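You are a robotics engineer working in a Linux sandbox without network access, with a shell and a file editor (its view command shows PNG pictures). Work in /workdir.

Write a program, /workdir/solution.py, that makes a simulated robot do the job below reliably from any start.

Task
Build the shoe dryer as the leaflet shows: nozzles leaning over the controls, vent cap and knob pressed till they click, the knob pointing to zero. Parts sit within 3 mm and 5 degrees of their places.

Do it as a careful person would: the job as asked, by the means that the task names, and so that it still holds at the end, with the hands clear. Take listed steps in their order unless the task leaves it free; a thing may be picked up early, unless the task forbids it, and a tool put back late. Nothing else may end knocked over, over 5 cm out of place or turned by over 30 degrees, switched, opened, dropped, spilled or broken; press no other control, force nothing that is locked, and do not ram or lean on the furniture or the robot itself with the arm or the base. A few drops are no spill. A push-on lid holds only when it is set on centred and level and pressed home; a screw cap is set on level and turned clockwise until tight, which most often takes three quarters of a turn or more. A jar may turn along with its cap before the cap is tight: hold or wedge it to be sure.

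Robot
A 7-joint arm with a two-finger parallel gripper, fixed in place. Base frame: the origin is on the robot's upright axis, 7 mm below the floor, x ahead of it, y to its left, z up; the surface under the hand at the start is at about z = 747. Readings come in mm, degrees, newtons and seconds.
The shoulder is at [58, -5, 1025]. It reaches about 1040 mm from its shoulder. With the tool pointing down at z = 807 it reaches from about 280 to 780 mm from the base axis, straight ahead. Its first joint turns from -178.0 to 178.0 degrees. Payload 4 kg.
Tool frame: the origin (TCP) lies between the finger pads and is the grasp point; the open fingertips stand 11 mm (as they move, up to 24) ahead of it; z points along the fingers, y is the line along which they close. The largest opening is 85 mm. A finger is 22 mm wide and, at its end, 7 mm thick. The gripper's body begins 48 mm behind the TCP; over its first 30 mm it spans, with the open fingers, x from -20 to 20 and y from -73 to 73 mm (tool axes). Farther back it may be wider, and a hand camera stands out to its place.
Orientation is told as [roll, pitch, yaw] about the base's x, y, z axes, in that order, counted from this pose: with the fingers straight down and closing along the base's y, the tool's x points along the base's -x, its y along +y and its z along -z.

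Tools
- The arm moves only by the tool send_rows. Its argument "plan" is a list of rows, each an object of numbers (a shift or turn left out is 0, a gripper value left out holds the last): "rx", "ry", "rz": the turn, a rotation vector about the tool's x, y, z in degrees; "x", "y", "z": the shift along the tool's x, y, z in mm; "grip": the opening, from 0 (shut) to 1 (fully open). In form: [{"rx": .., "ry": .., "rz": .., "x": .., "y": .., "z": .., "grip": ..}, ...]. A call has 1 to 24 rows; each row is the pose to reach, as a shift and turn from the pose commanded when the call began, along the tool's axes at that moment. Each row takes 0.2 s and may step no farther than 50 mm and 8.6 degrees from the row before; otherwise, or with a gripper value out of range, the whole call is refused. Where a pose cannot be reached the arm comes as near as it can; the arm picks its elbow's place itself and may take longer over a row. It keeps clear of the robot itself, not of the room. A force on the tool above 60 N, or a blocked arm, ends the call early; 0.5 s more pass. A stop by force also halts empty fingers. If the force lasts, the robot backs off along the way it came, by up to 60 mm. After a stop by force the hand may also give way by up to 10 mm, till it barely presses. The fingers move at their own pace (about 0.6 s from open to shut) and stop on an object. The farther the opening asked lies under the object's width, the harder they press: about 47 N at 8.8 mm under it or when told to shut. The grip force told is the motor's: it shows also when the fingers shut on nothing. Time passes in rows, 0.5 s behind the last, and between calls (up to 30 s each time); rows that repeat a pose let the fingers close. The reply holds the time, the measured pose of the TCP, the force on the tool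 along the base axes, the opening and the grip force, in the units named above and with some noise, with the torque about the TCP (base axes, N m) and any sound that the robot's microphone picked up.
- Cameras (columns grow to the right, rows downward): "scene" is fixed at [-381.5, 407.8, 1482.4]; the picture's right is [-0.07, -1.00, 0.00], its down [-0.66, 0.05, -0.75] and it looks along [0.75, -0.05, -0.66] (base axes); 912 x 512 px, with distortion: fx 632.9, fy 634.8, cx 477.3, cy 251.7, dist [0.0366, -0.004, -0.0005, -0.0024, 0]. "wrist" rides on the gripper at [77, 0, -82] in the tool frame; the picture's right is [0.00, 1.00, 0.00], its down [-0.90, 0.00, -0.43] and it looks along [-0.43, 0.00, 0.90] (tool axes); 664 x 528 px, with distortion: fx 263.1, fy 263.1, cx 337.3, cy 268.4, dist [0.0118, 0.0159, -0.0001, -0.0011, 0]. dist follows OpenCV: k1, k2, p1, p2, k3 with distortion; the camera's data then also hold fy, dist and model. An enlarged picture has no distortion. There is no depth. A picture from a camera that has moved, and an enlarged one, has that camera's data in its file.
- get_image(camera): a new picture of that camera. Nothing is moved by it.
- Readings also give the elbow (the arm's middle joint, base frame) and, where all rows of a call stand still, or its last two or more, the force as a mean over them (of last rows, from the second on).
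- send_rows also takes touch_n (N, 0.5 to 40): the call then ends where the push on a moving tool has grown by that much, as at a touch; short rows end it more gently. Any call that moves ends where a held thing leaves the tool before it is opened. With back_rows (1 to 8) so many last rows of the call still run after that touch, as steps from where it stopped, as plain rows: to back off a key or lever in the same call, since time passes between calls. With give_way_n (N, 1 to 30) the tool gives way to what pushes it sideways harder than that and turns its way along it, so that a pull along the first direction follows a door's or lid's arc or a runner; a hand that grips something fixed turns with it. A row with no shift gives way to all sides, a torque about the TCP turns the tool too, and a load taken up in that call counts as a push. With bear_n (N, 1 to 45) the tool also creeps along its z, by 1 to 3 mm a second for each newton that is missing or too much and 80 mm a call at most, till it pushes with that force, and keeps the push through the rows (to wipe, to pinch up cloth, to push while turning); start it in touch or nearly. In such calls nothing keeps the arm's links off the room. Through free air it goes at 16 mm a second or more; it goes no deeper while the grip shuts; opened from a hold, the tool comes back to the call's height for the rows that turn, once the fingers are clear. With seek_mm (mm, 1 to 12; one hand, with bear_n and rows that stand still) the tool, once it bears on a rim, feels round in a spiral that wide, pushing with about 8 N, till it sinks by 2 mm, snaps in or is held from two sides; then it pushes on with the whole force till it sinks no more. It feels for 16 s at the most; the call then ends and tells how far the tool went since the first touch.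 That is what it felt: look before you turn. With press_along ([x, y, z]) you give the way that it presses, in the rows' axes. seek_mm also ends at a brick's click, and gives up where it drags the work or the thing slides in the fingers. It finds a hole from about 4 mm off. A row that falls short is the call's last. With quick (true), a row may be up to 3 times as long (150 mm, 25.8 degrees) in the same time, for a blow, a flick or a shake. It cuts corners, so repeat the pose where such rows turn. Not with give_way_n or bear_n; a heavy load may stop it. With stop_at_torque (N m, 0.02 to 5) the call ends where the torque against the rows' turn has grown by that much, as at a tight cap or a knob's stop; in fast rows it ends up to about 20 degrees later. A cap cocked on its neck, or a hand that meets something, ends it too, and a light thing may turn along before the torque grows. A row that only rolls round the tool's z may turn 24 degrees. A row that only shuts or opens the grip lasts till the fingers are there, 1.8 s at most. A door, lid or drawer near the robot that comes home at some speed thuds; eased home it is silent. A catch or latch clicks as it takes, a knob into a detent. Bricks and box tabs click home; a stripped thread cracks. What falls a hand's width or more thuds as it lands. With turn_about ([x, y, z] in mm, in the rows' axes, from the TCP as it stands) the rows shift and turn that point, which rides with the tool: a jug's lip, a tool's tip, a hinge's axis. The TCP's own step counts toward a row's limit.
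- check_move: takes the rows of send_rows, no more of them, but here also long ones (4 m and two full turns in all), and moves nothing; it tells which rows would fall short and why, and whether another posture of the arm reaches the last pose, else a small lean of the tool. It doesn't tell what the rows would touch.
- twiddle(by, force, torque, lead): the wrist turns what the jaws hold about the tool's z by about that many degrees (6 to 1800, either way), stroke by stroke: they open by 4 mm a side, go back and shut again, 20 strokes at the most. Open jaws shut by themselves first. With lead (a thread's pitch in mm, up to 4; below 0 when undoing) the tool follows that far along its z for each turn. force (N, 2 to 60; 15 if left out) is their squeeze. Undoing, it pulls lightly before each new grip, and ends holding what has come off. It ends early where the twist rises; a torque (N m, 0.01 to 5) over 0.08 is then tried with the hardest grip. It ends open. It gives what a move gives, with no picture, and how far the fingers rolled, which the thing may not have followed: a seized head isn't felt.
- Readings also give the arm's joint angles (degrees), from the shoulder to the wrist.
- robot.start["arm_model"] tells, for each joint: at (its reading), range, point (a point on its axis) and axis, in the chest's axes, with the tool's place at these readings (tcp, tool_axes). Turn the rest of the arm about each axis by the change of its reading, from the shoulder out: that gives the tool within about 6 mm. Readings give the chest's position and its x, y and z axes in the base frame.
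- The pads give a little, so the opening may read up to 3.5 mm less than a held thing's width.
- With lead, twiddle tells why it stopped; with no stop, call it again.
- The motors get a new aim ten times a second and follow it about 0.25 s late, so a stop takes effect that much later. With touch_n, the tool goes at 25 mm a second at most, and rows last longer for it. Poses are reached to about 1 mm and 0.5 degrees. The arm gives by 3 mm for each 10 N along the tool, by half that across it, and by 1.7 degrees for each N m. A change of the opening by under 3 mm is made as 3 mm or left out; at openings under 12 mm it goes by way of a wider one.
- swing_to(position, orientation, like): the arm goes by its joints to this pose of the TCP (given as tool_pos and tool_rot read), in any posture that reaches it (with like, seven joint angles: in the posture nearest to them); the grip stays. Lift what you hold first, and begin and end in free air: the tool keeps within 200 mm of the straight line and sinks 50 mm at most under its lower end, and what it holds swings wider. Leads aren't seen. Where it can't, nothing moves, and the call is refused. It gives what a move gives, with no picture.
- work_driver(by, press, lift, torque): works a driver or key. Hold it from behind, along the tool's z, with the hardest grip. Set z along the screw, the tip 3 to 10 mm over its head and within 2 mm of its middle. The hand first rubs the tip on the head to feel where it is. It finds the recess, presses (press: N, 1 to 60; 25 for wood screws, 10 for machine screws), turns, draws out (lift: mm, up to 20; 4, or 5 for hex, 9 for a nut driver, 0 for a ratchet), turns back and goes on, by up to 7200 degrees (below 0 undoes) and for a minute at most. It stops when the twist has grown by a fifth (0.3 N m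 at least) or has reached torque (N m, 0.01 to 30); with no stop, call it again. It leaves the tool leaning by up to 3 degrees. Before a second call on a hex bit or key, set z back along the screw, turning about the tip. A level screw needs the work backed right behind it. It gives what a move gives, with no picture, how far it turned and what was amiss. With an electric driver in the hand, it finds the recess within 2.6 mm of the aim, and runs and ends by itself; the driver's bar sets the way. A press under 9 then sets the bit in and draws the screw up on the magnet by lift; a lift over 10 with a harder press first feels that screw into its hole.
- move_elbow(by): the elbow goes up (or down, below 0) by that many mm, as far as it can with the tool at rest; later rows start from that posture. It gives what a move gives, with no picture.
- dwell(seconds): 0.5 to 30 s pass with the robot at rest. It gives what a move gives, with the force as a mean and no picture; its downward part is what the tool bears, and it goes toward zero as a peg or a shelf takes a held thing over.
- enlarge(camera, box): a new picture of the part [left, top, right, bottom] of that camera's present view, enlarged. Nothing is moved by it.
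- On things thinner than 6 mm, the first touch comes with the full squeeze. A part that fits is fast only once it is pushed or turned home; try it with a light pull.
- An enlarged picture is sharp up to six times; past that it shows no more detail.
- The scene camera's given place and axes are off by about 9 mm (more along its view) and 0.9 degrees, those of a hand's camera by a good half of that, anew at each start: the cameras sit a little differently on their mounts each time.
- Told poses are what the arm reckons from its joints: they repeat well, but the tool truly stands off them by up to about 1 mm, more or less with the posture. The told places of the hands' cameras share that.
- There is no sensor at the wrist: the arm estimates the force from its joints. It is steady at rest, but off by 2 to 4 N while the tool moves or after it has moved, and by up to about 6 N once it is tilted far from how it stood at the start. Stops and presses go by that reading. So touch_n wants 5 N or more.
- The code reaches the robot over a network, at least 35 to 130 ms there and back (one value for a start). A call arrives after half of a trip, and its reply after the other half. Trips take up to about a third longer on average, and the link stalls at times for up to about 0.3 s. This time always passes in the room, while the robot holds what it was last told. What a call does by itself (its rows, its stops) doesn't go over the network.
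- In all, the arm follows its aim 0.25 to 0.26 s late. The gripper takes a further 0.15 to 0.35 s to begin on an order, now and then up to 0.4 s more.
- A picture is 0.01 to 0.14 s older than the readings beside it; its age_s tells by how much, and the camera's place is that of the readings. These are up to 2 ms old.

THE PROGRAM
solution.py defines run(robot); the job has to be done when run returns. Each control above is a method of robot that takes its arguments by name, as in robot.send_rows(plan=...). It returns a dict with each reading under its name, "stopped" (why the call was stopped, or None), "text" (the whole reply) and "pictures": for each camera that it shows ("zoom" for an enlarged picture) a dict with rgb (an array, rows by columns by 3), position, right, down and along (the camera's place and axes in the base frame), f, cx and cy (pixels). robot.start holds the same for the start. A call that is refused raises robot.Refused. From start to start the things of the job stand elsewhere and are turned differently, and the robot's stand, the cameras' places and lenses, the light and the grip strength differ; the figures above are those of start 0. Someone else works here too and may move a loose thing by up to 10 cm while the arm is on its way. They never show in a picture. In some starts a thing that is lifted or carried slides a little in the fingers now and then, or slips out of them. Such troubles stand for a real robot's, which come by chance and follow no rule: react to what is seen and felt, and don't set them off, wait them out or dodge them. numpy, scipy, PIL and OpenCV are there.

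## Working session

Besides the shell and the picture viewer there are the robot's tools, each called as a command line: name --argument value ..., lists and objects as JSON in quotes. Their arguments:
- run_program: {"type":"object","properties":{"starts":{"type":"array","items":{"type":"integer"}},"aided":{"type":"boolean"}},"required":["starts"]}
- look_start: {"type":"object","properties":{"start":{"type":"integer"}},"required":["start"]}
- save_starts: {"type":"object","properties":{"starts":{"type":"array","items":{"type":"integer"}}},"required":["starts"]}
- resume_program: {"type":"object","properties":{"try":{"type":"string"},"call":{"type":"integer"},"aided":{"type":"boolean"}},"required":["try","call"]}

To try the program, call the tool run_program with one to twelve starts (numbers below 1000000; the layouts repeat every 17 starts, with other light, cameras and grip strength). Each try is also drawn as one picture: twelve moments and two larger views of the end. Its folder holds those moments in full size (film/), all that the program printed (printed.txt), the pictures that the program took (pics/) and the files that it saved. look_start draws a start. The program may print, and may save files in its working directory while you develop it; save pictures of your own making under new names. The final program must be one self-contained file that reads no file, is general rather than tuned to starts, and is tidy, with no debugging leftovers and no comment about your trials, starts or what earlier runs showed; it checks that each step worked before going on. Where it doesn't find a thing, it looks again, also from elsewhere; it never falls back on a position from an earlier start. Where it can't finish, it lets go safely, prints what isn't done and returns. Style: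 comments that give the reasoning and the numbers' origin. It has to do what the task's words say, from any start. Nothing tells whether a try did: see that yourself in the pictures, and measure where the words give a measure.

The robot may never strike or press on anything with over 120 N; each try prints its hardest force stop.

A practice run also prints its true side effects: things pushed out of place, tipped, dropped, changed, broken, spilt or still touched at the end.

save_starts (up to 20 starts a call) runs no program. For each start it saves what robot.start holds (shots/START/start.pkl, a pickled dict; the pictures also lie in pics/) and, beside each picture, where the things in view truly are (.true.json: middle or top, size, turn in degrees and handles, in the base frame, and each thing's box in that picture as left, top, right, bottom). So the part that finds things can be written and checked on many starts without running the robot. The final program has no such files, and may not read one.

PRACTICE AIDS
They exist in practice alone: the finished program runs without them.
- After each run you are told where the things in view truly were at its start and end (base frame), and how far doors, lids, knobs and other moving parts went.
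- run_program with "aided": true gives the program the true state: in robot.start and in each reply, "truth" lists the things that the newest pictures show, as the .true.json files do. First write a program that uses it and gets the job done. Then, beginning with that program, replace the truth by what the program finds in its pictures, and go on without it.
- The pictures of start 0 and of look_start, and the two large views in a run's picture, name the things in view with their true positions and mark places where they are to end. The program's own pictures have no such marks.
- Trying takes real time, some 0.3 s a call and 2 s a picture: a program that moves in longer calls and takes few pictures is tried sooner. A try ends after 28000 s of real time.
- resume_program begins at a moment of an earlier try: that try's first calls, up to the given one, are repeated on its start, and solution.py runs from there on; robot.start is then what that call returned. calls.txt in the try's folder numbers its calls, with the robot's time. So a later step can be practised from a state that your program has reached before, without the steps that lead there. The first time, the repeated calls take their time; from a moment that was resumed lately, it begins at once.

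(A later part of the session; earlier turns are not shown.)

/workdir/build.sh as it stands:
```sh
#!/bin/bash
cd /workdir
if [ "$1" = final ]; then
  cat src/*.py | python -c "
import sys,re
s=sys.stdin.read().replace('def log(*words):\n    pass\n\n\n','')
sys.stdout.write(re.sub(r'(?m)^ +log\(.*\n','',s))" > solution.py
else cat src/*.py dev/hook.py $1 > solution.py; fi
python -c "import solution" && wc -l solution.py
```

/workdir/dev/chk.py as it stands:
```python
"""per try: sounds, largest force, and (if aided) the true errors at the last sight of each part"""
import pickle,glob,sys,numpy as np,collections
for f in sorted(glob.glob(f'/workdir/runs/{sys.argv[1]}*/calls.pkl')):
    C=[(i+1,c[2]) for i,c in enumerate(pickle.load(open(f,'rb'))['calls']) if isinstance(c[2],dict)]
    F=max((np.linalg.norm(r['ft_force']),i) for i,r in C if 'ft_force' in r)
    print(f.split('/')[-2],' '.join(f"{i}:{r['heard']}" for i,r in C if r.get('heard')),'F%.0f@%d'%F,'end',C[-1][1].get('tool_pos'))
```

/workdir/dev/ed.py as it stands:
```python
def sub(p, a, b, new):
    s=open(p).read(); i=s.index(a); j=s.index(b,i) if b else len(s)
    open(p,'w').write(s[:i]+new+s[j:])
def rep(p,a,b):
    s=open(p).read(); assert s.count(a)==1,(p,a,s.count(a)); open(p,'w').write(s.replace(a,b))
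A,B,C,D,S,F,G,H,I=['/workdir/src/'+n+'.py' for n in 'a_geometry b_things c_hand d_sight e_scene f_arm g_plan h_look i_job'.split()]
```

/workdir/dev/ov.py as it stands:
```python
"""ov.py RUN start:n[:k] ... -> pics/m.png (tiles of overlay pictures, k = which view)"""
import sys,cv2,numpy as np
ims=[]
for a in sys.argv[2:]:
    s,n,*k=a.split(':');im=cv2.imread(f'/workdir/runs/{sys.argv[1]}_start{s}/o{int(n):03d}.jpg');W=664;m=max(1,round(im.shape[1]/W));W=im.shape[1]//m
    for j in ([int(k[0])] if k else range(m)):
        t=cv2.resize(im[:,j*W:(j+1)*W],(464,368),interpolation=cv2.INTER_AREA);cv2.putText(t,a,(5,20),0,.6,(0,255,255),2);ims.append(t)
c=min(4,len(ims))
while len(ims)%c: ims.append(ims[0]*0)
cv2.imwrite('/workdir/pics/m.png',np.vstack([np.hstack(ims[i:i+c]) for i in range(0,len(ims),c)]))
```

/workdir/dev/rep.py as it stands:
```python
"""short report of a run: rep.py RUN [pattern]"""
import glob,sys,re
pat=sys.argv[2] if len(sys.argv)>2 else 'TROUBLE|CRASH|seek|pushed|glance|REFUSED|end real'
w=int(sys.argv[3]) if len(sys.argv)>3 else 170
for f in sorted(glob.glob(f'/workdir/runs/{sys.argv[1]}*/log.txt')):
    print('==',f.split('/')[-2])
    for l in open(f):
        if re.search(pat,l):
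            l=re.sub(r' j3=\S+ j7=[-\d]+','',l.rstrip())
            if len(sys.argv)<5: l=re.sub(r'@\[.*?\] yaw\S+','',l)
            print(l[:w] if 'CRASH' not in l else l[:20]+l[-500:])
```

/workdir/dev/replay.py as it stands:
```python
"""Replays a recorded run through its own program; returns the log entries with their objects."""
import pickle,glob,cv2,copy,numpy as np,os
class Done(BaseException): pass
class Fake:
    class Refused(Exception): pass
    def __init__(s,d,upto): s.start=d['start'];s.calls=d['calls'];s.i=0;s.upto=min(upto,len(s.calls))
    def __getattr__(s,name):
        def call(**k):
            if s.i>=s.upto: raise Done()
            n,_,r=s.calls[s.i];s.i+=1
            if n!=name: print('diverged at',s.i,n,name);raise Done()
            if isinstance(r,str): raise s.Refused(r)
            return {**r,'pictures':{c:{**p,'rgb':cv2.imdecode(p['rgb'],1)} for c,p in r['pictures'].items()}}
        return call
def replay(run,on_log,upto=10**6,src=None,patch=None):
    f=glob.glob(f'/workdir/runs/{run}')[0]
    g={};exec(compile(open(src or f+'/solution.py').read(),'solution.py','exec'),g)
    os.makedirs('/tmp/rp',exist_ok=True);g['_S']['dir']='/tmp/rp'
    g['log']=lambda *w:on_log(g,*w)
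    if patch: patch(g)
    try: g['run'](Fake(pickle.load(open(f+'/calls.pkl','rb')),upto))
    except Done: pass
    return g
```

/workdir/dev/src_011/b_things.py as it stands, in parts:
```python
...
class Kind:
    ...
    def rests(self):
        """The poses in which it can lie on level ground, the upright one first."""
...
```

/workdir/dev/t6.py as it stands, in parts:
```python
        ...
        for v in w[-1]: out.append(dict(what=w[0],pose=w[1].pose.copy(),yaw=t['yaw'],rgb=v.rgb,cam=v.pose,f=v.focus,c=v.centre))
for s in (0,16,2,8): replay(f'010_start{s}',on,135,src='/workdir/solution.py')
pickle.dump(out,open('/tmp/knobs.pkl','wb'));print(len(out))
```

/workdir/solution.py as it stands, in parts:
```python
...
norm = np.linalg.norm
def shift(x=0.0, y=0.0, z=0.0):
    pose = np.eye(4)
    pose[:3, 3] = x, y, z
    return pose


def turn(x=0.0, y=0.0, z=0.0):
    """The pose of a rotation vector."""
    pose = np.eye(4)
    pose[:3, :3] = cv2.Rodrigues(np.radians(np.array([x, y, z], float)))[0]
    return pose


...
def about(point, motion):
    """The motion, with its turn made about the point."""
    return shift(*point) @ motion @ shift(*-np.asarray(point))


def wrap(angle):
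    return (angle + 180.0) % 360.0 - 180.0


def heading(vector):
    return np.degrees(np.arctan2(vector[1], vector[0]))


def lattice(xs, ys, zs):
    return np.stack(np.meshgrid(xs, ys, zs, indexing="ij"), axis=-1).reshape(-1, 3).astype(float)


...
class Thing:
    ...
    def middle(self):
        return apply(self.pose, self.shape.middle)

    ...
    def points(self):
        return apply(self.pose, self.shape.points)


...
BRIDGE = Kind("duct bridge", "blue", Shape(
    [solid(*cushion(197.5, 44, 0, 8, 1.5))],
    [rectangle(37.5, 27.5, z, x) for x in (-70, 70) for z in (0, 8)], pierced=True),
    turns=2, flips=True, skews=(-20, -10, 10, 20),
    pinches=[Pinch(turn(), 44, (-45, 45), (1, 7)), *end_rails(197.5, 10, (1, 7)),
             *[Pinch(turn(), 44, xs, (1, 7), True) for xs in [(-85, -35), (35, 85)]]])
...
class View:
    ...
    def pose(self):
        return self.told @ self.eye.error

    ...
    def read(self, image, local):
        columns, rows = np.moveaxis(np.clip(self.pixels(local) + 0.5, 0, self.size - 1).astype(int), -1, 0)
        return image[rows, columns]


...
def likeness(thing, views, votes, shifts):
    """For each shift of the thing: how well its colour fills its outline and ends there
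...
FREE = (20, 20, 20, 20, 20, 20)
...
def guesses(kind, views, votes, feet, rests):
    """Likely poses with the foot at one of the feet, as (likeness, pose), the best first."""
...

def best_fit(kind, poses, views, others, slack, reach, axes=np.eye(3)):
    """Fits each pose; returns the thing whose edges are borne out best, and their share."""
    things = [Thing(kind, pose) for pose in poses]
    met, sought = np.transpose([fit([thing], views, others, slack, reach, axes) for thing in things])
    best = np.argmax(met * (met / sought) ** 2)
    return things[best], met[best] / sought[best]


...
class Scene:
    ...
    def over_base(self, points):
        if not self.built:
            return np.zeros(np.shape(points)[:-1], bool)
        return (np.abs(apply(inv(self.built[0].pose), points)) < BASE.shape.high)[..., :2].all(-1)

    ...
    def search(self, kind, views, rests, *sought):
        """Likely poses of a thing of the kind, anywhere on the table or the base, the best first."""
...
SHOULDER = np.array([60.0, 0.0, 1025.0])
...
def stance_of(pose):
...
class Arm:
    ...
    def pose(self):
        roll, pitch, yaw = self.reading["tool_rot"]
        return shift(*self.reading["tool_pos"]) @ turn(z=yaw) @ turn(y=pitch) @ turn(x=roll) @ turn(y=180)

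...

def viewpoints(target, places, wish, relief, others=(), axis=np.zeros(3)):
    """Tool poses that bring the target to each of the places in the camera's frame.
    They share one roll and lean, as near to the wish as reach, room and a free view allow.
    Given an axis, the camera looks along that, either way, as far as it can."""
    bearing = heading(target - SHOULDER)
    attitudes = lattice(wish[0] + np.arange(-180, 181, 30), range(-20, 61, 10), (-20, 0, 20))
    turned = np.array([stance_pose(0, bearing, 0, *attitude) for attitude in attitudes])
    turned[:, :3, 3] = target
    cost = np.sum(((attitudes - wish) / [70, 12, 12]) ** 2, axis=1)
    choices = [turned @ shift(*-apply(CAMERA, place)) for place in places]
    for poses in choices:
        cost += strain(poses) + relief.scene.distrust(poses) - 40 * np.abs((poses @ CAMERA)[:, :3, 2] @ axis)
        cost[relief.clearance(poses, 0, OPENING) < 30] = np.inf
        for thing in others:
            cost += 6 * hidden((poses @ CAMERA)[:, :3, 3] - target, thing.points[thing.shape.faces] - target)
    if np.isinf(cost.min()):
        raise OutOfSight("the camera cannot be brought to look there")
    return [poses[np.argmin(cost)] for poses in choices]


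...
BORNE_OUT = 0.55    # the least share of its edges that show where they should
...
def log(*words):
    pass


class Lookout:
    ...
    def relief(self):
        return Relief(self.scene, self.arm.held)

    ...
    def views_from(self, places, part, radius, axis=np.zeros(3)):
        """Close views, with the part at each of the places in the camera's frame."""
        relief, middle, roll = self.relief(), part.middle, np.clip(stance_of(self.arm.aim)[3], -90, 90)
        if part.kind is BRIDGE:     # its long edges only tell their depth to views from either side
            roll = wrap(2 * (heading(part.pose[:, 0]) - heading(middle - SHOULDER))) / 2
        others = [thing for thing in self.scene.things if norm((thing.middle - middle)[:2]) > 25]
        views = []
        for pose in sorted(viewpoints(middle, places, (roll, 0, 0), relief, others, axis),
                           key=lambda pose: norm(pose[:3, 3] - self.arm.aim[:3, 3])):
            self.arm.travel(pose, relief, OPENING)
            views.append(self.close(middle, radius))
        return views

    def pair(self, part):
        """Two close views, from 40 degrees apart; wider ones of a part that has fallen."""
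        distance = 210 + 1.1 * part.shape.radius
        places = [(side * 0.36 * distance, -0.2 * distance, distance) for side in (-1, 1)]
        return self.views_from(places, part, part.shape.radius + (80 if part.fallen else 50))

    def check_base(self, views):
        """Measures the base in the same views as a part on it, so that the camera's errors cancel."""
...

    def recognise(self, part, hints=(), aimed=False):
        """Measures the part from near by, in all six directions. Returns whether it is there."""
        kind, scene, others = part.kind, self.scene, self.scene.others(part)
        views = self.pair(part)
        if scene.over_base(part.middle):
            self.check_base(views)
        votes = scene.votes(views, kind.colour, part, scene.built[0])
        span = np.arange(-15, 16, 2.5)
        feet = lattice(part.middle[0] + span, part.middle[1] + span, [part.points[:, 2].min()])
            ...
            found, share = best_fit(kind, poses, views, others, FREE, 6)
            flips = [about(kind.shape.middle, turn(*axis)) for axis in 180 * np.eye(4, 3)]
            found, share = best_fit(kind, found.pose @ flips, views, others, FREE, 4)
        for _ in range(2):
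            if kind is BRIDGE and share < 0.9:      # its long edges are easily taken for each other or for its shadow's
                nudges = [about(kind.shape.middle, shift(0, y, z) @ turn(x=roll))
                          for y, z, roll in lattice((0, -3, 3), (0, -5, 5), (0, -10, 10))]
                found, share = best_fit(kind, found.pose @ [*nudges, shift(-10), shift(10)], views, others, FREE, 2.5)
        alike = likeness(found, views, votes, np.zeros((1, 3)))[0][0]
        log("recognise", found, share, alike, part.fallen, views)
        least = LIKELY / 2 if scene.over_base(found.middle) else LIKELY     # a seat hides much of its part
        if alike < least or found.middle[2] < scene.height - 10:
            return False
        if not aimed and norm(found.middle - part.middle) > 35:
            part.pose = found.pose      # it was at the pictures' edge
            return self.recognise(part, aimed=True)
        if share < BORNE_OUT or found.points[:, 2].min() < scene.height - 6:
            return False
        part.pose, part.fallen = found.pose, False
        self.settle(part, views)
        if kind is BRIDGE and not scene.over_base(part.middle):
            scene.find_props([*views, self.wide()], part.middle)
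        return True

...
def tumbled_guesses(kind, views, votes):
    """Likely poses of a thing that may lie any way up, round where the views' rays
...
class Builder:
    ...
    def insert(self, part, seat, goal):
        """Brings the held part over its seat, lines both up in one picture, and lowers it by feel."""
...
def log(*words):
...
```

run_program --starts '[8127,10204,20410,30617,41832,52051,63255,74465,85686,96892,108099,119313]'

```text
start 8127: the program ran to its end; ended at 585 s after 305 calls; force stops 0; side effects: none; picture: runs/017_start8127/film.png
truly, at the start (base frame, mm): dryer base middle [668.0, 238.0, 782.0], turned 32.0 degrees; drip collar middle [614.0, 474.0, 745.0], turned -49.0 degrees; air duct middle [322.0, 499.0, 791.0], turned -138.0 degrees; nozzle middle [322.0, 391.0, 774.0], turned -15.0 degrees; drip collar middle [740.0, -189.0, 745.0], turned 161.0 degrees; air duct middle [866.0, 177.0, 791.0], turned -27.0 degrees; nozzle middle [672.0, 31.0, 774.0], turned 180.0 degrees; duct bridge middle [449.0, 253.0, 750.0], turned -56.0 degrees; air filter middle [445.0, 516.0, 766.0], turned -57.0 degrees; cedar puck middle [564.0, 75.0, 749.0], turned -124.0 degrees; vent cap middle [831.0, -28.0, 747.0], turned -103.0 degrees; timer knob middle [519.0, 414.0, 747.0], turned -179.0 degrees
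truly, at the end (base frame, mm): dryer base middle [668.0, 238.0, 782.0], turned 32.0 degrees; drip collar middle [593.0, 228.0, 797.0], turned -148.0 degrees; air duct middle [592.0, 228.0, 857.0], turned -148.0 degrees; nozzle middle [716.0, 294.0, 923.0], turned 32.0 degrees; drip collar middle [712.0, 302.0, 797.0], turned -148.0 degrees; air duct middle [711.0, 302.0, 857.0], turned 32.0 degrees; nozzle middle [597.0, 220.0, 923.0], turned 32.0 degrees; duct bridge middle [652.0, 264.0, 883.0], turned -148.0 degrees; air filter middle [627.0, 157.0, 784.0], turned -149.0 degrees; vent cap middle [690.0, 204.0, 799.0], turned -144.0 degrees; timer knob middle [760.0, 243.0, 800.0], turned 32.0 degrees
The shoe dryer is built.

start 10204: the program ran to its end; ended at 546 s after 290 calls; force stops 0; side effects: none; picture: runs/017_start10204/film.png
truly, at the start (base frame, mm): dryer base middle [597.0, 34.0, 790.0], turned 98.0 degrees; drip collar middle [602.0, 312.0, 753.0], turned 178.0 degrees; air duct middle [577.0, 386.0, 799.0], turned 158.0 degrees; nozzle middle [424.0, 503.0, 782.0], turned -176.0 degrees; drip collar middle [435.0, -174.0, 753.0], turned 106.0 degrees; air duct middle [706.0, -398.0, 799.0], turned -95.0 degrees; nozzle middle [653.0, -208.0, 782.0], turned -120.0 degrees; duct bridge middle [392.0, 123.0, 757.0], turned -71.0 degrees; air filter middle [509.0, 363.0, 774.0], turned -80.0 degrees; cedar puck middle [724.0, 56.0, 757.0], turned -3.0 degrees; vent cap middle [743.0, -110.0, 755.0], turned -167.0 degrees; timer knob middle [354.0, 316.0, 755.0], turned -103.0 degrees
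truly, at the end (base frame, mm): dryer base middle [597.0, 34.0, 790.0], turned 98.0 degrees; drip collar middle [557.0, 99.0, 805.0], turned 97.0 degrees; air duct middle [556.0, 100.0, 865.0], turned 98.0 degrees; nozzle middle [566.0, 101.0, 931.0], turned 98.0 degrees; drip collar middle [575.0, -40.0, 805.0], turned 98.0 degrees; air duct middle [575.0, -40.0, 865.0], turned -82.0 degrees; nozzle middle [584.0, -38.0, 931.0], turned 98.0 degrees; duct bridge middle [565.0, 30.0, 891.0], turned 97.0 degrees; air filter middle [653.0, -38.0, 792.0], turned 98.0 degrees; vent cap middle [637.0, 40.0, 807.0], turned -97.0 degrees; timer knob middle [630.0, 119.0, 808.0], turned 98.0 degrees
The shoe dryer is built.

start 20410: the program ran to its end; ended at 583 s after 305 calls; force stops 0; side effects: none; picture: runs/017_start20410/film.png
truly, at the start (base frame, mm): dryer base middle [476.0, 458.0, 787.0], turned -130.0 degrees; drip collar middle [375.0, 653.0, 750.0], turned -99.0 degrees; air duct middle [197.0, 529.0, 796.0], turned -165.0 degrees; nozzle middle [129.0, 609.0, 779.0], turned -145.0 degrees; drip collar middle [598.0, 285.0, 750.0], turned -109.0 degrees; air duct middle [489.0, 135.0, 796.0], turned -108.0 degrees; nozzle middle [571.0, 11.0, 779.0], turned 86.0 degrees; duct bridge middle [347.0, 228.0, 755.0], turned -50.0 degrees; air filter middle [266.0, 624.0, 771.0], turned -51.0 degrees; cedar puck middle [786.0, 240.0, 754.0], turned -152.0 degrees; vent cap middle [659.0, 85.0, 752.0], turned 39.0 degrees; timer knob middle [160.0, 670.0, 752.0], turned 87.0 degrees
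truly, at the end (base frame, mm): dryer base middle [476.0, 458.0, 787.0], turned -130.0 degrees; drip collar middle [546.0, 491.0, 802.0], turned -131.0 degrees; air duct middle [456.0, 384.0, 861.0], turned -131.0 degrees; nozzle middle [448.0, 391.0, 928.0], turned -131.0 degrees; drip collar middle [456.0, 384.0, 802.0], turned -131.0 degrees; air duct middle [547.0, 490.0, 861.0], turned -130.0 degrees; nozzle middle [540.0, 497.0, 928.0], turned -130.0 degrees; duct bridge middle [501.0, 437.0, 888.0], turned -131.0 degrees; air filter middle [492.0, 547.0, 789.0], turned -131.0 degrees; vent cap middle [446.0, 484.0, 804.0], turned 115.0 degrees; timer knob middle [391.0, 426.0, 805.0], turned -130.0 degrees
The shoe dryer is built.

start 30617: the program ran to its end; ended at 549 s after 300 calls; force stops 0; side effects: none; picture: runs/017_start30617/film.png
truly, at the start (base frame, mm): dryer base middle [429.0, 354.0, 783.0], turned -59.0 degrees; drip collar middle [230.0, 406.0, 746.0], turned 169.0 degrees; air duct middle [234.0, 613.0, 791.0], turned -160.0 degrees; nozzle middle [75.0, 610.0, 775.0], turned -35.0 degrees; drip collar middle [589.0, 391.0, 746.0], turned 97.0 degrees; air duct middle [664.0, 286.0, 791.0], turned 66.0 degrees; nozzle middle [603.0, 29.0, 775.0], turned -98.0 degrees; duct bridge middle [341.0, 215.0, 751.0], turned -56.0 degrees; air filter middle [268.0, 641.0, 767.0], turned -56.0 degrees; cedar puck middle [694.0, 122.0, 750.0], turned -15.0 degrees; vent cap middle [603.0, 220.0, 747.0], turned -139.0 degrees; timer knob middle [453.0, 618.0, 748.0], turned -88.0 degrees; leaflet middle [738.0, 528.0, 871.0], turned -46.0 degrees
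truly, at the end (base frame, mm): dryer base middle [429.0, 354.0, 783.0], turned -59.0 degrees; drip collar middle [422.0, 431.0, 798.0], turned 121.0 degrees; air duct middle [421.0, 430.0, 857.0], turned 121.0 degrees; nozzle middle [413.0, 426.0, 923.0], turned -59.0 degrees; drip collar middle [493.0, 311.0, 798.0], turned 120.0 degrees; air duct middle [493.0, 311.0, 857.0], turned 120.0 degrees; nozzle middle [485.0, 306.0, 923.0], turned -59.0 degrees; duct bridge middle [458.0, 370.0, 883.0], turned 121.0 degrees; air filter middle [350.0, 398.0, 785.0], turned -59.0 degrees; vent cap middle [395.0, 334.0, 799.0], turned -138.0 degrees; timer knob middle [432.0, 263.0, 800.0], turned -59.0 degrees
Trying again: the air filter does not seem to sit right.
Trying again: the cedar puck slipped out of the fingers.
The shoe dryer is built.

start 41832: the program ran to its end; ended at 492 s after 272 calls; force stops 0; side effects: none; picture: runs/017_start41832/film.png
truly, at the start (base frame, mm): dryer base middle [577.0, 82.0, 786.0], turned -83.0 degrees; drip collar middle [639.0, 404.0, 749.0], turned -57.0 degrees; air duct middle [723.0, -2.0, 794.0], turned -172.0 degrees; nozzle middle [398.0, 506.0, 778.0], turned -56.0 degrees; drip collar middle [757.0, -179.0, 749.0], turned 47.0 degrees; air duct middle [707.0, -78.0, 794.0], turned -119.0 degrees; nozzle middle [470.0, -68.0, 778.0], turned -149.0 degrees; duct bridge middle [411.0, 118.0, 758.0], turned -78.0 degrees; air filter middle [511.0, 423.0, 770.0], turned -80.0 degrees; cedar puck middle [499.0, -170.0, 753.0], turned 16.0 degrees; vent cap middle [716.0, 123.0, 750.0], turned -64.0 degrees; timer knob middle [605.0, 286.0, 751.0], turned -143.0 degrees; leaflet middle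 [856.0, 215.0, 874.0], turned -82.0 degrees
truly, at the end (base frame, mm): dryer base middle [577.0, 82.0, 786.0], turned -83.0 degrees; drip collar middle [601.0, 155.0, 800.0], turned -83.0 degrees; air duct middle [617.0, 16.0, 860.0], turned -83.0 degrees; nozzle middle [591.0, 154.0, 926.0], turned -84.0 degrees; drip collar middle [618.0, 16.0, 800.0], turned -83.0 degrees; air duct middle [600.0, 155.0, 860.0], turned -84.0 degrees; nozzle middle [607.0, 15.0, 926.0], turned -83.0 degrees; duct bridge middle [609.0, 85.0, 886.0], turned -83.0 degrees; air filter middle [522.0, 154.0, 788.0], turned -83.0 degrees; vent cap middle [537.0, 77.0, 802.0], turned -44.0 degrees; timer knob middle [543.0, -3.0, 803.0], turned -83.0 degrees
The shoe dryer is built.

start 52051: the program ran to its end; ended at 495 s after 274 calls; force stops 0; side effects: none; picture: runs/017_start52051/film.png
truly, at the start (base frame, mm): dryer base middle [408.0, 488.0, 778.0], turned -28.0 degrees; drip collar middle [231.0, 605.0, 741.0], turned 97.0 degrees; air duct middle [132.0, 598.0, 786.0], turned 161.0 degrees; nozzle middle [49.0, 564.0, 770.0], turned 15.0 degrees; drip collar middle [657.0, 406.0, 741.0], turned 162.0 degrees; air duct middle [537.0, 557.0, 786.0], turned -56.0 degrees; nozzle middle [520.0, 273.0, 770.0], turned -29.0 degrees; duct bridge middle [311.0, 383.0, 750.0], turned -43.0 degrees; air filter middle [126.0, 681.0, 762.0], turned -34.0 degrees; cedar puck middle [564.0, 381.0, 745.0], turned 57.0 degrees; vent cap middle [792.0, 481.0, 742.0], turned -15.0 degrees; timer knob middle [321.0, 687.0, 743.0], turned -71.0 degrees
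truly, at the end (base frame, mm): dryer base middle [408.0, 488.0, 778.0], turned -28.0 degrees; drip collar middle [361.0, 550.0, 792.0], turned 152.0 degrees; air duct middle [362.0, 549.0, 852.0], turned 152.0 degrees; nozzle middle [357.0, 541.0, 918.0], turned -28.0 degrees; drip collar middle [485.0, 484.0, 792.0], turned 152.0 degrees; air duct middle [484.0, 483.0, 852.0], turned -28.0 degrees; nozzle middle [480.0, 475.0, 918.0], turned -28.0 degrees; duct bridge middle [423.0, 516.0, 878.0], turned 152.0 degrees; air filter middle [317.0, 484.0, 780.0], turned -28.0 degrees; vent cap middle [389.0, 453.0, 794.0], turned 48.0 degrees; timer knob middle [458.0, 411.0, 795.0], turned -28.0 degrees
The shoe dryer is built.

start 63255: the program ran to its end; ended at 531 s after 287 calls; force stops 0; side effects: none; picture: runs/017_start63255/film.png
truly, at the start (base frame, mm): dryer base middle [331.0, 507.0, 784.0], turned -125.0 degrees; drip collar middle [494.0, 318.0, 747.0], turned -117.0 degrees; air duct middle [210.0, 680.0, 793.0], turned -69.0 degrees; nozzle middle [9.0, 484.0, 776.0], turned -148.0 degrees; drip collar middle [510.0, 105.0, 747.0], turned -164.0 degrees; air duct middle [487.0, 460.0, 793.0], turned 42.0 degrees; nozzle middle [672.0, 162.0, 776.0], turned 78.0 degrees; duct bridge middle [261.0, 323.0, 756.0], turned -42.0 degrees; air filter middle [157.0, 618.0, 768.0], turned -44.0 degrees; cedar puck middle [530.0, 396.0, 751.0], turned 130.0 degrees; vent cap middle [568.0, 267.0, 749.0], turned -79.0 degrees; timer knob middle [97.0, 501.0, 749.0], turned 166.0 degrees
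truly, at the end (base frame, mm): dryer base middle [331.0, 507.0, 784.0], turned -125.0 degrees; drip collar middle [317.0, 432.0, 799.0], turned -125.0 degrees; air duct middle [317.0, 432.0, 859.0], turned -125.0 degrees; nozzle middle [310.0, 437.0, 925.0], turned -125.0 degrees; drip collar middle [398.0, 547.0, 799.0], turned -125.0 degrees; air duct middle [398.0, 546.0, 859.0], turned 55.0 degrees; nozzle middle [390.0, 551.0, 925.0], turned -125.0 degrees; duct bridge middle [358.0, 489.0, 885.0], turned 55.0 degrees; air filter middle [339.0, 598.0, 786.0], turned -125.0 degrees; vent cap middle [298.0, 530.0, 801.0], turned -26.0 degrees; timer knob middle [249.0, 467.0, 802.0], turned -125.0 degrees
Trying again: the duct bridge is no longer where it was.
The shoe dryer is built.

start 74465: the program ran to its end; ended at 514 s after 286 calls; force stops 0; side effects: none; picture: runs/017_start74465/film.png
truly, at the start (base frame, mm): dryer base middle [560.0, 283.0, 783.0], turned -67.0 degrees; drip collar middle [285.0, 390.0, 746.0], turned -45.0 degrees; air duct middle [478.0, 456.0, 792.0], turned 70.0 degrees; nozzle middle [314.0, 519.0, 775.0], turned -70.0 degrees; drip collar middle [711.0, 141.0, 746.0], turned 39.0 degrees; air duct middle [665.0, 44.0, 792.0], turned -130.0 degrees; nozzle middle [591.0, -22.0, 775.0], turned 32.0 degrees; duct bridge middle [381.0, 243.0, 754.0], turned -59.0 degrees; air filter middle [376.0, 593.0, 767.0], turned -58.0 degrees; cedar puck middle [807.0, 197.0, 750.0], turned 78.0 degrees; vent cap middle [902.0, 142.0, 748.0], turned -53.0 degrees; timer knob middle [445.0, 525.0, 748.0], turned -14.0 degrees
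truly, at the end (base frame, mm): dryer base middle [560.0, 283.0, 783.0], turned -67.0 degrees; drip collar middle [563.0, 360.0, 798.0], turned -67.0 degrees; air duct middle [563.0, 360.0, 858.0], turned 113.0 degrees; nozzle middle [554.0, 356.0, 924.0], turned -67.0 degrees; drip collar middle [618.0, 231.0, 798.0], turned 113.0 degrees; air duct middle [618.0, 231.0, 858.0], turned -67.0 degrees; nozzle middle [609.0, 228.0, 924.0], turned -67.0 degrees; duct bridge middle [590.0, 296.0, 884.0], turned -67.0 degrees; air filter middle [487.0, 337.0, 785.0], turned -67.0 degrees; vent cap middle [524.0, 267.0, 800.0], turned -61.0 degrees; timer knob middle [551.0, 192.0, 801.0], turned -67.0 degrees
The shoe dryer is built.

start 85686: the program ran to its end; ended at 560 s after 306 calls; force stops 0; side effects: none; picture: runs/017_start85686/film.png
truly, at the start (base frame, mm): dryer base middle [570.0, 159.0, 782.0], turned 6.0 degrees; drip collar middle [535.0, 413.0, 745.0], turned -128.0 degrees; air duct middle [489.0, 281.0, 791.0], turned -106.0 degrees; nozzle middle [469.0, 568.0, 774.0], turned -59.0 degrees; drip collar middle [690.0, -110.0, 745.0], turned -170.0 degrees; air duct middle [393.0, -15.0, 791.0], turned -79.0 degrees; nozzle middle [478.0, -243.0, 774.0], turned -63.0 degrees; duct bridge middle [351.0, 133.0, 753.0], turned -75.0 degrees; air filter middle [443.0, 485.0, 766.0], turned -75.0 degrees; cedar puck middle [420.0, -100.0, 749.0], turned -168.0 degrees; vent cap middle [707.0, 19.0, 747.0], turned -159.0 degrees; timer knob middle [680.0, 529.0, 747.0], turned -174.0 degrees
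truly, at the end (base frame, mm): dryer base middle [570.0, 159.0, 782.0], turned 6.0 degrees; drip collar middle [498.0, 183.0, 797.0], turned -174.0 degrees; air duct middle [498.0, 183.0, 856.0], turned -174.0 degrees; nozzle middle [499.0, 174.0, 923.0], turned 6.0 degrees; drip collar middle [637.0, 198.0, 797.0], turned -174.0 degrees; air duct middle [637.0, 198.0, 856.0], turned 6.0 degrees; nozzle middle [638.0, 189.0, 923.0], turned 6.0 degrees; duct bridge middle [568.0, 191.0, 883.0], turned 6.0 degrees; air filter middle [498.0, 105.0, 784.0], turned -174.0 degrees; vent cap middle [575.0, 119.0, 799.0], turned -124.0 degrees; timer knob middle [655.0, 124.0, 800.0], turned 6.0 degrees
The shoe dryer is built.

start 96892: the program ran to its end; ended at 558 s after 292 calls; force stops 0; side effects: none; picture: runs/017_start96892/film.png
truly, at the start (base frame, mm): dryer base middle [438.0, 431.0, 776.0], turned 68.0 degrees; drip collar middle [348.0, 589.0, 739.0], turned 179.0 degrees; air duct middle [262.0, 453.0, 784.0], turned -54.0 degrees; nozzle middle [180.0, 748.0, 768.0], turned -164.0 degrees; drip collar middle [531.0, 134.0, 739.0], turned 56.0 degrees; air duct middle [572.0, 317.0, 784.0], turned -95.0 degrees; nozzle middle [656.0, 304.0, 768.0], turned 138.0 degrees; duct bridge middle [342.0, 242.0, 748.0], turned -34.0 degrees; air filter middle [146.0, 560.0, 760.0], turned -34.0 degrees; cedar puck middle [675.0, 172.0, 743.0], turned 121.0 degrees; vent cap middle [766.0, 491.0, 740.0], turned 89.0 degrees; timer knob middle [172.0, 351.0, 741.0], turned -116.0 degrees
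truly, at the end (base frame, mm): dryer base middle [438.0, 431.0, 776.0], turned 68.0 degrees; drip collar middle [435.0, 508.0, 791.0], turned -112.0 degrees; air duct middle [381.0, 378.0, 850.0], turned -112.0 degrees; nozzle middle [444.0, 504.0, 917.0], turned 68.0 degrees; drip collar middle [382.0, 378.0, 791.0], turned 68.0 degrees; air duct middle [435.0, 507.0, 850.0], turned -112.0 degrees; nozzle middle [390.0, 375.0, 917.0], turned 68.0 degrees; duct bridge middle [408.0, 443.0, 877.0], turned 68.0 degrees; air filter middle [451.0, 341.0, 778.0], turned -113.0 degrees; vent cap middle [475.0, 415.0, 792.0], turned 55.0 degrees; timer knob middle [509.0, 488.0, 794.0], turned 68.0 degrees
Trying again: the cedar puck is no longer where it was.
The shoe dryer is built.

start 108099: the program ran to its end; ended at 616 s after 314 calls; force stops 0; side effects: none; picture: runs/017_start108099/film.png
truly, at the start (base frame, mm): dryer base middle [476.0, 205.0, 780.0], turned -74.0 degrees; drip collar middle [595.0, 346.0, 743.0], turned -81.0 degrees; air duct middle [445.0, 438.0, 789.0], turned -53.0 degrees; nozzle middle [592.0, 564.0, 772.0], turned 73.0 degrees; drip collar middle [645.0, 59.0, 743.0], turned -169.0 degrees; air duct middle [385.0, -64.0, 789.0], turned -11.0 degrees; nozzle middle [536.0, -55.0, 772.0], turned -74.0 degrees; duct bridge middle [279.0, 148.0, 748.0], turned -79.0 degrees; air filter middle [397.0, 532.0, 764.0], turned -80.0 degrees; cedar puck middle [643.0, -165.0, 747.0], turned -109.0 degrees; vent cap middle [358.0, 88.0, 745.0], turned 105.0 degrees; timer knob middle [455.0, 640.0, 745.0], turned -23.0 degrees
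truly, at the end (base frame, mm): dryer base middle [476.0, 205.0, 780.0], turned -74.0 degrees; drip collar middle [489.0, 282.0, 795.0], turned -74.0 degrees; air duct middle [488.0, 281.0, 854.0], turned -74.0 degrees; nozzle middle [480.0, 279.0, 921.0], turned -74.0 degrees; drip collar middle [526.0, 146.0, 795.0], turned -74.0 degrees; air duct middle [526.0, 146.0, 854.0], turned -74.0 degrees; nozzle middle [517.0, 144.0, 921.0], turned -74.0 degrees; duct bridge middle [507.0, 214.0, 881.0], turned 106.0 degrees; air filter middle [411.0, 268.0, 782.0], turned -75.0 degrees; vent cap middle [438.0, 194.0, 797.0], turned -180.0 degrees; timer knob middle [455.0, 116.0, 798.0], turned -75.0 degrees
The shoe dryer is built.

start 119313: the program ran to its end; ended at 545 s after 301 calls; force stops 0; side effects: none; picture: runs/017_start119313/film.png
truly, at the start (base frame, mm): dryer base middle [509.0, 369.0, 791.0], turned 63.0 degrees; drip collar middle [322.0, 550.0, 754.0], turned -142.0 degrees; air duct middle [194.0, 415.0, 799.0], turned -45.0 degrees; nozzle middle [308.0, 663.0, 783.0], turned 55.0 degrees; drip collar middle [584.0, 181.0, 754.0], turned -41.0 degrees; air duct middle [315.0, 371.0, 799.0], turned -175.0 degrees; nozzle middle [644.0, 286.0, 783.0], turned -80.0 degrees; duct bridge middle [338.0, 248.0, 763.0], turned -32.0 degrees; air filter middle [120.0, 577.0, 775.0], turned -31.0 degrees; cedar puck middle [724.0, 113.0, 758.0], turned -173.0 degrees; vent cap middle [729.0, 333.0, 755.0], turned 47.0 degrees; timer knob middle [44.0, 507.0, 756.0], turned -45.0 degrees
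truly, at the end (base frame, mm): dryer base middle [509.0, 369.0, 791.0], turned 63.0 degrees; drip collar middle [512.0, 446.0, 805.0], turned -117.0 degrees; air duct middle [512.0, 446.0, 865.0], turned -117.0 degrees; nozzle middle [521.0, 442.0, 931.0], turned 63.0 degrees; drip collar middle [449.0, 322.0, 805.0], turned 63.0 degrees; air duct middle [448.0, 321.0, 865.0], turned -117.0 degrees; nozzle middle [456.0, 317.0, 931.0], turned 62.0 degrees; duct bridge middle [481.0, 383.0, 891.0], turned 63.0 degrees; air filter middle [514.0, 279.0, 794.0], turned -118.0 degrees; vent cap middle [544.0, 350.0, 807.0], turned 83.0 degrees; timer knob middle [584.0, 420.0, 808.0], turned 63.0 degrees
Trying again: the cedar puck is no longer where it was.
Trying again: the drip collar slipped out of the fingers.
The shoe dryer is built.
```

```bash
cd /workdir && python dev/chk.py 017 | cut -d' ' -f1-5 | sed 's/ end//' | tr '\n' ';'; echo; python dev/rep.py 017_start30617 "air filter|down" 150 | head -13; grep -h "\] leaflet" runs/017*/log.txt | sed 's/.*leaflet@//; s/ tilt.*//' | tr '\n' ';'; python dev/ov.py 017 30617:8 30617:10
```

```text
017_start10204 85:snap 116:snap F6@116;017_start108099 96:snap 126:snap F5@126;017_start119313 99:snap 132:snap F39@132;017_start20410 88:snap 118:snap F6@118;017_start30617 111:snap 141:snap F4@164;017_start41832 86:snap 115:snap F4@21;017_start52051 87:snap 117:snap F5@117;017_start63255 86:snap 115:snap F4@228;017_start74465 85:snap 115:snap F4@130;017_start8127 87:snap 117:snap F5@240;017_start85686 85:snap 131:snap F5@131;017_start96892 103:snap 134:snap F5@278;
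== 017_start30617
[19 46s] spot air filter tilt0.0 0.58 0.78
[23 63s]#4 recognise air filter tilt0.4 0.89 0.49 False
[23 63s]#5 top air filter tilt0.4 [0.06, 0.06]
[23 63s] loose air filter tilt0.0 [-82.0, 243.0, -18.0] [0.09, 0.01, 3.11]
[24 63s] plan air filter tilt0.0 50 True [674.0, 72.0, 795.0, -38.0, 0.0, -0.0] [492.0, 54.0, 813.0, -23.0, -0.0, -0.0] [0.0, 0.0, 32.0]
[26 67s]#6 pregrasp air filter tilt0.0 0.97 [-0.18, -0.1, 0.17]
[32 77s]#7 in hand air filter tilt0.1 0.81 [-2.19, 0.56, 1.99] [-0.0, -0.0, 0.05]
[34 81s] down 27.66 30.00 [1.9, 1.6, -0.4] None
[37 82s]#8 in hand air filter tilt2.3 0.94 [1.73, 0.04, -0.68] [-0.04, 2.58, -0.0]
[39 89s] down -1.96 30.00 [1.9, -0.3, 1.8] None
[45 97s]#9 recognise air filter tilt167.2 0.67 0.47 False
[45 97s]#10 top air filter tilt167.2 [0.06, 0.06]
[829.9, 112.8, 878.6] yaw-80.7;[764.9, 266.9, 868.1] yaw-72.4;[513.6, 723.3, 878.2] yaw-28.8;[769.8, 520.1, 875.2] yaw-54.4;[722.0, 510.5, 870.4] yaw-46.2;[833.9, 212.1, 873.6] yaw-81.7;[623.3, 726.6, 865.9] yaw-30.1;[650.4, 586.8, 872.1] yaw-39.1;[806.9, 484.5, 871.3] yaw-65.6;[878.8, 412.8, 870.8] yaw-58.2;[831.1, 181.3, 870.1] yaw-66.9;[532.5, 674.5, 864.1] yaw-28.9;
```

View /workdir/pics/m.png

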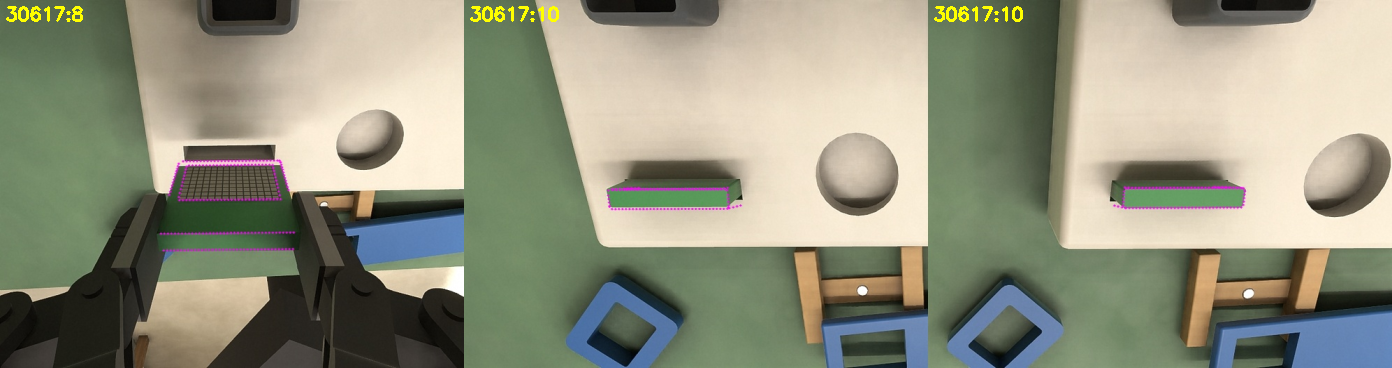

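```bash
cd /workdir && python - <<'EOF'
import sys; sys.path.insert(0,'/workdir/dev')
from ed import *
sub(H,'    def recognise(self','        alike = likeness(found, views, votes, np.zeros((1, 3)))[0][0]\n        log("recognise"','''    def best_pose(self, part, hints, views, votes):
        """The part as it fits the close views best, and the share of its edges that are borne out."""
        kind, scene, others = part.kind, self.scene, self.scene.others(part)
        span = np.arange(-15, 16, 2.5)
        feet = lattice(part.middle[0] + span, part.middle[1] + span, [part.points[:, 2].min()])
        poses = [pose for _, pose in guesses(kind, views, votes, feet, kind.rests[:1])[:3]]
        if kind is BRIDGE:      # it may lie askew on its rest
            poses += [poses[0] @ about(kind.shape.middle, shift(z=9) @ turn(x=roll)) for roll in (-26, 0, 26)]
        found, share = best_fit(kind, [part.pose, *hints, *poses], views, others, FREE, 6)
        if part.fallen or share < 0.7:
            poses = [found.pose, *tumbled_guesses(kind, views, votes)]
            poses += [pose for _, pose in scene.search(kind, views, kind.rests, part, scene.built[0])[:8]]
            tumbled, _ = best_fit(kind, poses, views, others, FREE, 6)
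            flips = [about(kind.shape.middle, turn(*axis)) for axis in 180 * np.eye(4, 3)]
            tumbled, tumbled_share = best_fit(kind, tumbled.pose @ flips, views, others, FREE, 4)
            log("tumbled", found, share, tumbled, tumbled_share)
            if part.fallen or tumbled_share > share + 0.1:      # of so many poses, one fits a little better by chance
                found, share = tumbled, tumbled_share
        for _ in range(2):
            if kind is BRIDGE and share < 0.9:      # its long edges are easily taken for each other or for its shadow's
                nudges = [about(kind.shape.middle, shift(0, y, z) @ turn(x=roll))
                          for y, z, roll in lattice((0, -3, 3), (0, -5, 5), (0, -10, 10))]
                found, share = best_fit(kind, found.pose @ [*nudges, shift(-10), shift(10)], views, others, FREE, 2.5)
        return found, share

    def recognise(self, part, hints=(), aimed=False):
        """Measures the part from near by, in all six directions. Returns whether it is there."""
        kind, scene = part.kind, self.scene
        views = self.pair(part)
        if scene.over_base(part.middle):
            self.check_base(views)
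        votes = scene.votes(views, kind.colour, part, scene.built[0])
        found, share = self.best_pose(part, hints, views, votes)
''')
EOF
./build.sh; cat > dev/t16.py <<'EOF'
import sys,re
from replay import replay
for a in sys.argv[1:]:
    run,n=a.split(':')
    def on(g,*w):
        if w[0] in('tumbled','check','TROUBLE','hint') and len(g['_S']['calls'])>=int(n)-1 or w[0]=='CRASH': print(a,re.sub(r'@\[.*?\] yaw\S+','',' '.join(map(g['_fmt'],w))))
    def patch(g):
        o=g['Lookout'].best_pose
        def bp(s,part,hints,views,votes):
            if hints:
                for sl,r in(('FREE',6),('FREE',2),('LEVEL',6),('LEVEL',2)): g['log']('hint',sl,r,*g['best_fit'](part.kind,hints,views,s.scene.others(part),g[sl],r))
            return o(s,part,hints,views,votes)
        g['Lookout'].best_pose=bp
    replay(run,on,int(n),'/workdir/solution.py',patch)
EOF
export OMP_NUM_THREADS=1 OPENBLAS_NUM_THREADS=1; python dev/t16.py 016_start114:250 > /tmp/a.txt 2>&1 & cd /workdir; python dev/t16.py 017_start30617:45 014_start105:229; wait; cat /tmp/a.txt
```

```text
1900 solution.py
017_start30617:45 hint FREE 6 air filter tilt2.7 0.58
017_start30617:45 hint FREE 2 air filter tilt0.6 0.56
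017_start30617:45 hint LEVEL 6 air filter tilt0.1 0.55
017_start30617:45 hint LEVEL 2 air filter tilt0.1 0.55
017_start30617:45 tumbled air filter tilt2.7 0.58 air filter tilt167.2 0.67
017_start30617:45 check air filter tilt0.0 [0.9, 0.74, 0.12] [0.09, 0.01, 0.03]
diverged at 53 send_rows swing_to
Trying again: the air filter slipped out of the fingers.
Trying again: the duct bridge slipped out of the fingers.
016_start114:250 hint FREE 6 duct bridge tilt178.7 0.57
016_start114:250 hint FREE 2 duct bridge tilt179.8 0.58
016_start114:250 hint LEVEL 6 duct bridge tilt180.0 0.58
016_start114:250 hint LEVEL 2 duct bridge tilt180.0 0.58
016_start114:250 tumbled duct bridge tilt7.3 0.61 duct bridge tilt172.4 0.64
016_start114:250 check duct bridge tilt7.4 [-1.7, -0.27, -5.04] [-1.24, -7.29, 0.92]
016_start114:250 TROUBLE the duct bridge does not seem to sit right
Trying again: the duct bridge does not seem to sit right.
```

```bash
cd /workdir && python - <<'EOF'
import sys; sys.path.insert(0,'/workdir/dev')
from ed import *
rep(H,'def recognise(self, part, hints=(), aimed=False):','def recognise(self, part, hints=(), first=True):')
sub(H,'        if not aimed and norm','        part.pose, part.fallen = found.pose, False','''        at_edge = norm(found.middle - part.middle) > 35
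        unclear = share < BORNE_OUT or found.points[:, 2].min() < scene.height - 6
        if first and (at_edge or unclear):      # look once more: better aimed, or from elsewhere
            if at_edge:
                part.pose = found.pose
            else:
                scene.mishaps.append(self.arm.target)
            return self.recognise(part, hints, first=False)
        if unclear:
            return False
''')
rep(H,'''        relief, middle, roll = self.relief(), part.middle, np.clip(stance_of(self.arm.aim)[3], -90, 90)
''','''        relief, middle = self.relief(), part.middle
        roll, leeway = np.clip(stance_of(self.arm.aim)[3], -90, 90), 70
''')
rep(H,'''            roll = wrap(2 * (heading(part.pose[:, 0]) - heading(middle - SHOULDER))) / 2
''','''            roll, leeway = wrap(2 * (heading(part.pose[:, 0]) - heading(middle - SHOULDER))) / 2, 35
''')
rep(H,'relief, others, axis),','relief, others, axis, leeway),')
rep(G,'others=(), axis=np.zeros(3)):','others=(), axis=np.zeros(3), leeway=70):')
rep(G,'[70, 12, 12]','[leeway, 12, 12]')
rep(G,'''    They share one roll and lean, as near to the wish as reach, room and a free view allow.
''','''    They share one roll and lean, as near to the wish as reach, room and a free view allow;
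    leeway is the change of roll that counts like 12 degrees of lean.
''')
EOF
./build.sh final; awk 'length>120{print FILENAME": "FNR": "length}' solution.py; grep -n -i -E "log\(|truth|start ?[0-9]|trial|debug|open\(|pickle" solution.py | grep -v np.log; python - <<'EOF'
import ast,collections
src=open('/workdir/solution.py').read();t=ast.parse(src)
# unused locals / globals / attributes
loads=collections.Counter(n.id for n in ast.walk(t) if isinstance(n,ast.Name) and isinstance(n.ctx,ast.Load))
attrs=collections.Counter(n.attr for n in ast.walk(t) if isinstance(n,ast.Attribute) and isinstance(n.ctx,ast.Load))
for n in ast.walk(t):
    if isinstance(n,(ast.FunctionDef,ast.ClassDef)) and not loads[n.name] and not attrs[n.name] and n.name not in('run','__init__'): print('unused def',n.name)
    if isinstance(n,ast.Attribute) and isinstance(n.ctx,ast.Store) and not attrs[n.attr]: print('unused attr',n.attr)
    if isinstance(n,ast.alias) and not loads[n.asname or n.name]: print('unused import',n.name)
    if isinstance(n,ast.FunctionDef):
        l={m.id for m in ast.walk(n) if isinstance(m,ast.Name) and isinstance(m.ctx,ast.Load)}
        s={m.id for m in ast.walk(n) if isinstance(m,ast.Name) and isinstance(m.ctx,ast.Store)}|{a.arg for a in n.args.args}
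        if s-l-{'_','self'}: print(n.name,s-l-{'_','self'})
for n in t.body:
    if isinstance(n,ast.Assign):
        for m in ast.walk(n.targets[0]):
            if isinstance(m,ast.Name) and not loads[m.id]: print('unused global',m.id)
EOF
sed -n '/^    def judge/,$p' solution.py
```

```text
1826 solution.py
    def judge(self, part, seat, clicked):
        """Whether the part has entered the seat, whether it is straight, and how far it is from home."""
        goal = min(seat.poses(self.base), key=lambda pose: turn_between(pose, part.pose))
        *off, gap = part.middle - apply(goal, part.shape.middle)
        *tilt, twist = turn_vector(part.pose @ inv(goal))
        entered = norm(off) < 4 and gap < seat.depth - 4 and norm(tilt) < 10
        # The task allows 5 degrees; a knob that is still loose is set anew at 2. Other parts
        # are round or keyed, and need only be the right way round.
        play = 20 if part.kind is not KNOB else 4.5 if clicked else 2
        return entered, norm(tilt) < 4.5 and abs(twist) < play, gap

    def install(self, part, seats):
        """Looks at the part and does what it needs next, till it is seen to sit in one of the seats.
        Returns that seat."""
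        kind, scene, snaps = part.kind, self.scene, self.arm.snaps
        hints, presses, troubled, inserted, scene.mishaps = [], 0, False, False, []
        for _ in range(ROUNDS):
            try:
                if troubled:
                    self.recover()
                    troubled = False
                if part.fallen:
                    part.pose = shift(z=scene.ground(part.middle) - part.points[:, 2].min()) @ part.pose
                self.look.mend_posture()
                self.look.examine(part, hints)
                seat = min(seats, key=lambda seat: seat.distance(self.base, part))
                clicked = self.arm.snaps > snaps
                entered, straight, gap = self.judge(part, seat, clicked)
                if entered and straight and (clicked if kind.clicks else gap < 2):
                    return seat
                if entered and kind.clicks and (clicked or presses == 2):   # it may be latched, so it is not pulled
                    self.faults.append(f"the {kind.name} " + ("sits askew" if clicked else "was not heard to click"))
                    return seat
                if entered and straight and kind in (FILTER, PUCK, CAP, KNOB, BRIDGE) and presses < 2:
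                    self.press(part, max(gap, 0))
                    presses += 1
                    continue
                if inserted:    # it was felt to go in, so it gets a look from elsewhere before it is taken out
                    inserted = False
                    raise Trouble(f"the {kind.name} does not seem to sit right")
                self.look.glance(part)
                hints, presses = [], 0
                # A knob's pointer can only be read while it stands upright.
                plan = plan_move(part, seat.poses(self.base), Relief(scene, part),
                                 direct=kind is not KNOB or part.pose[2, 2] > 0.999)
                if not plan:
                    self.shove(part)
                    continue
                grip, width, goal, last = plan
                self.take(part, grip, width)
                if last:
                    self.insert(part, seat, goal)
                else:
                    self.set_down(goal)
                hints, inserted = [goal], last
            except self.setbacks as trouble:
                print(f"Trying again: {trouble}.")
                troubled = True
                if not part.fallen:
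                    scene.mishaps.append(self.arm.target)
        raise Trouble(f"the {kind.name} could not be fitted")

    def build(self):
        for tries_left in (2, 1, 0):    # something may be moved in the midst of the survey
            try:
                self.look.survey()
                break
            except self.setbacks as trouble:
                if not tries_left:
                    raise
                print(f"Looking again: {trouble}.")
        while self.empty:
            seats = [seat for seat in self.empty if seat.kind is self.empty[0].kind]
            part = min(self.look.loose(seats[0].kind), key=lambda part: seats[0].distance(self.base, part))
            self.empty.remove(self.install(part, seats))
            self.scene.built.append(part)

    def withdraw(self):
        """Leaves the hand empty and high over the table."""
        if self.scene.built:
            self.recover()
            self.arm.travel(self.look.stations(0)[1], self.look.relief(), OPENING)


def run(robot):
    builder = Builder(robot)
    for step in (builder.build, builder.withdraw):
        try:
            step()
        except Exception as trouble:    # whatever it is, the hand still has to let go and get clear
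            print(f"Giving up: {trouble}.")
    undone = builder.faults + [f"the {seat.kind.name} is not fitted" for seat in builder.empty]
    print(f"Not done: {'; '.join(undone)}." if undone else "The shoe dryer is built.")
```

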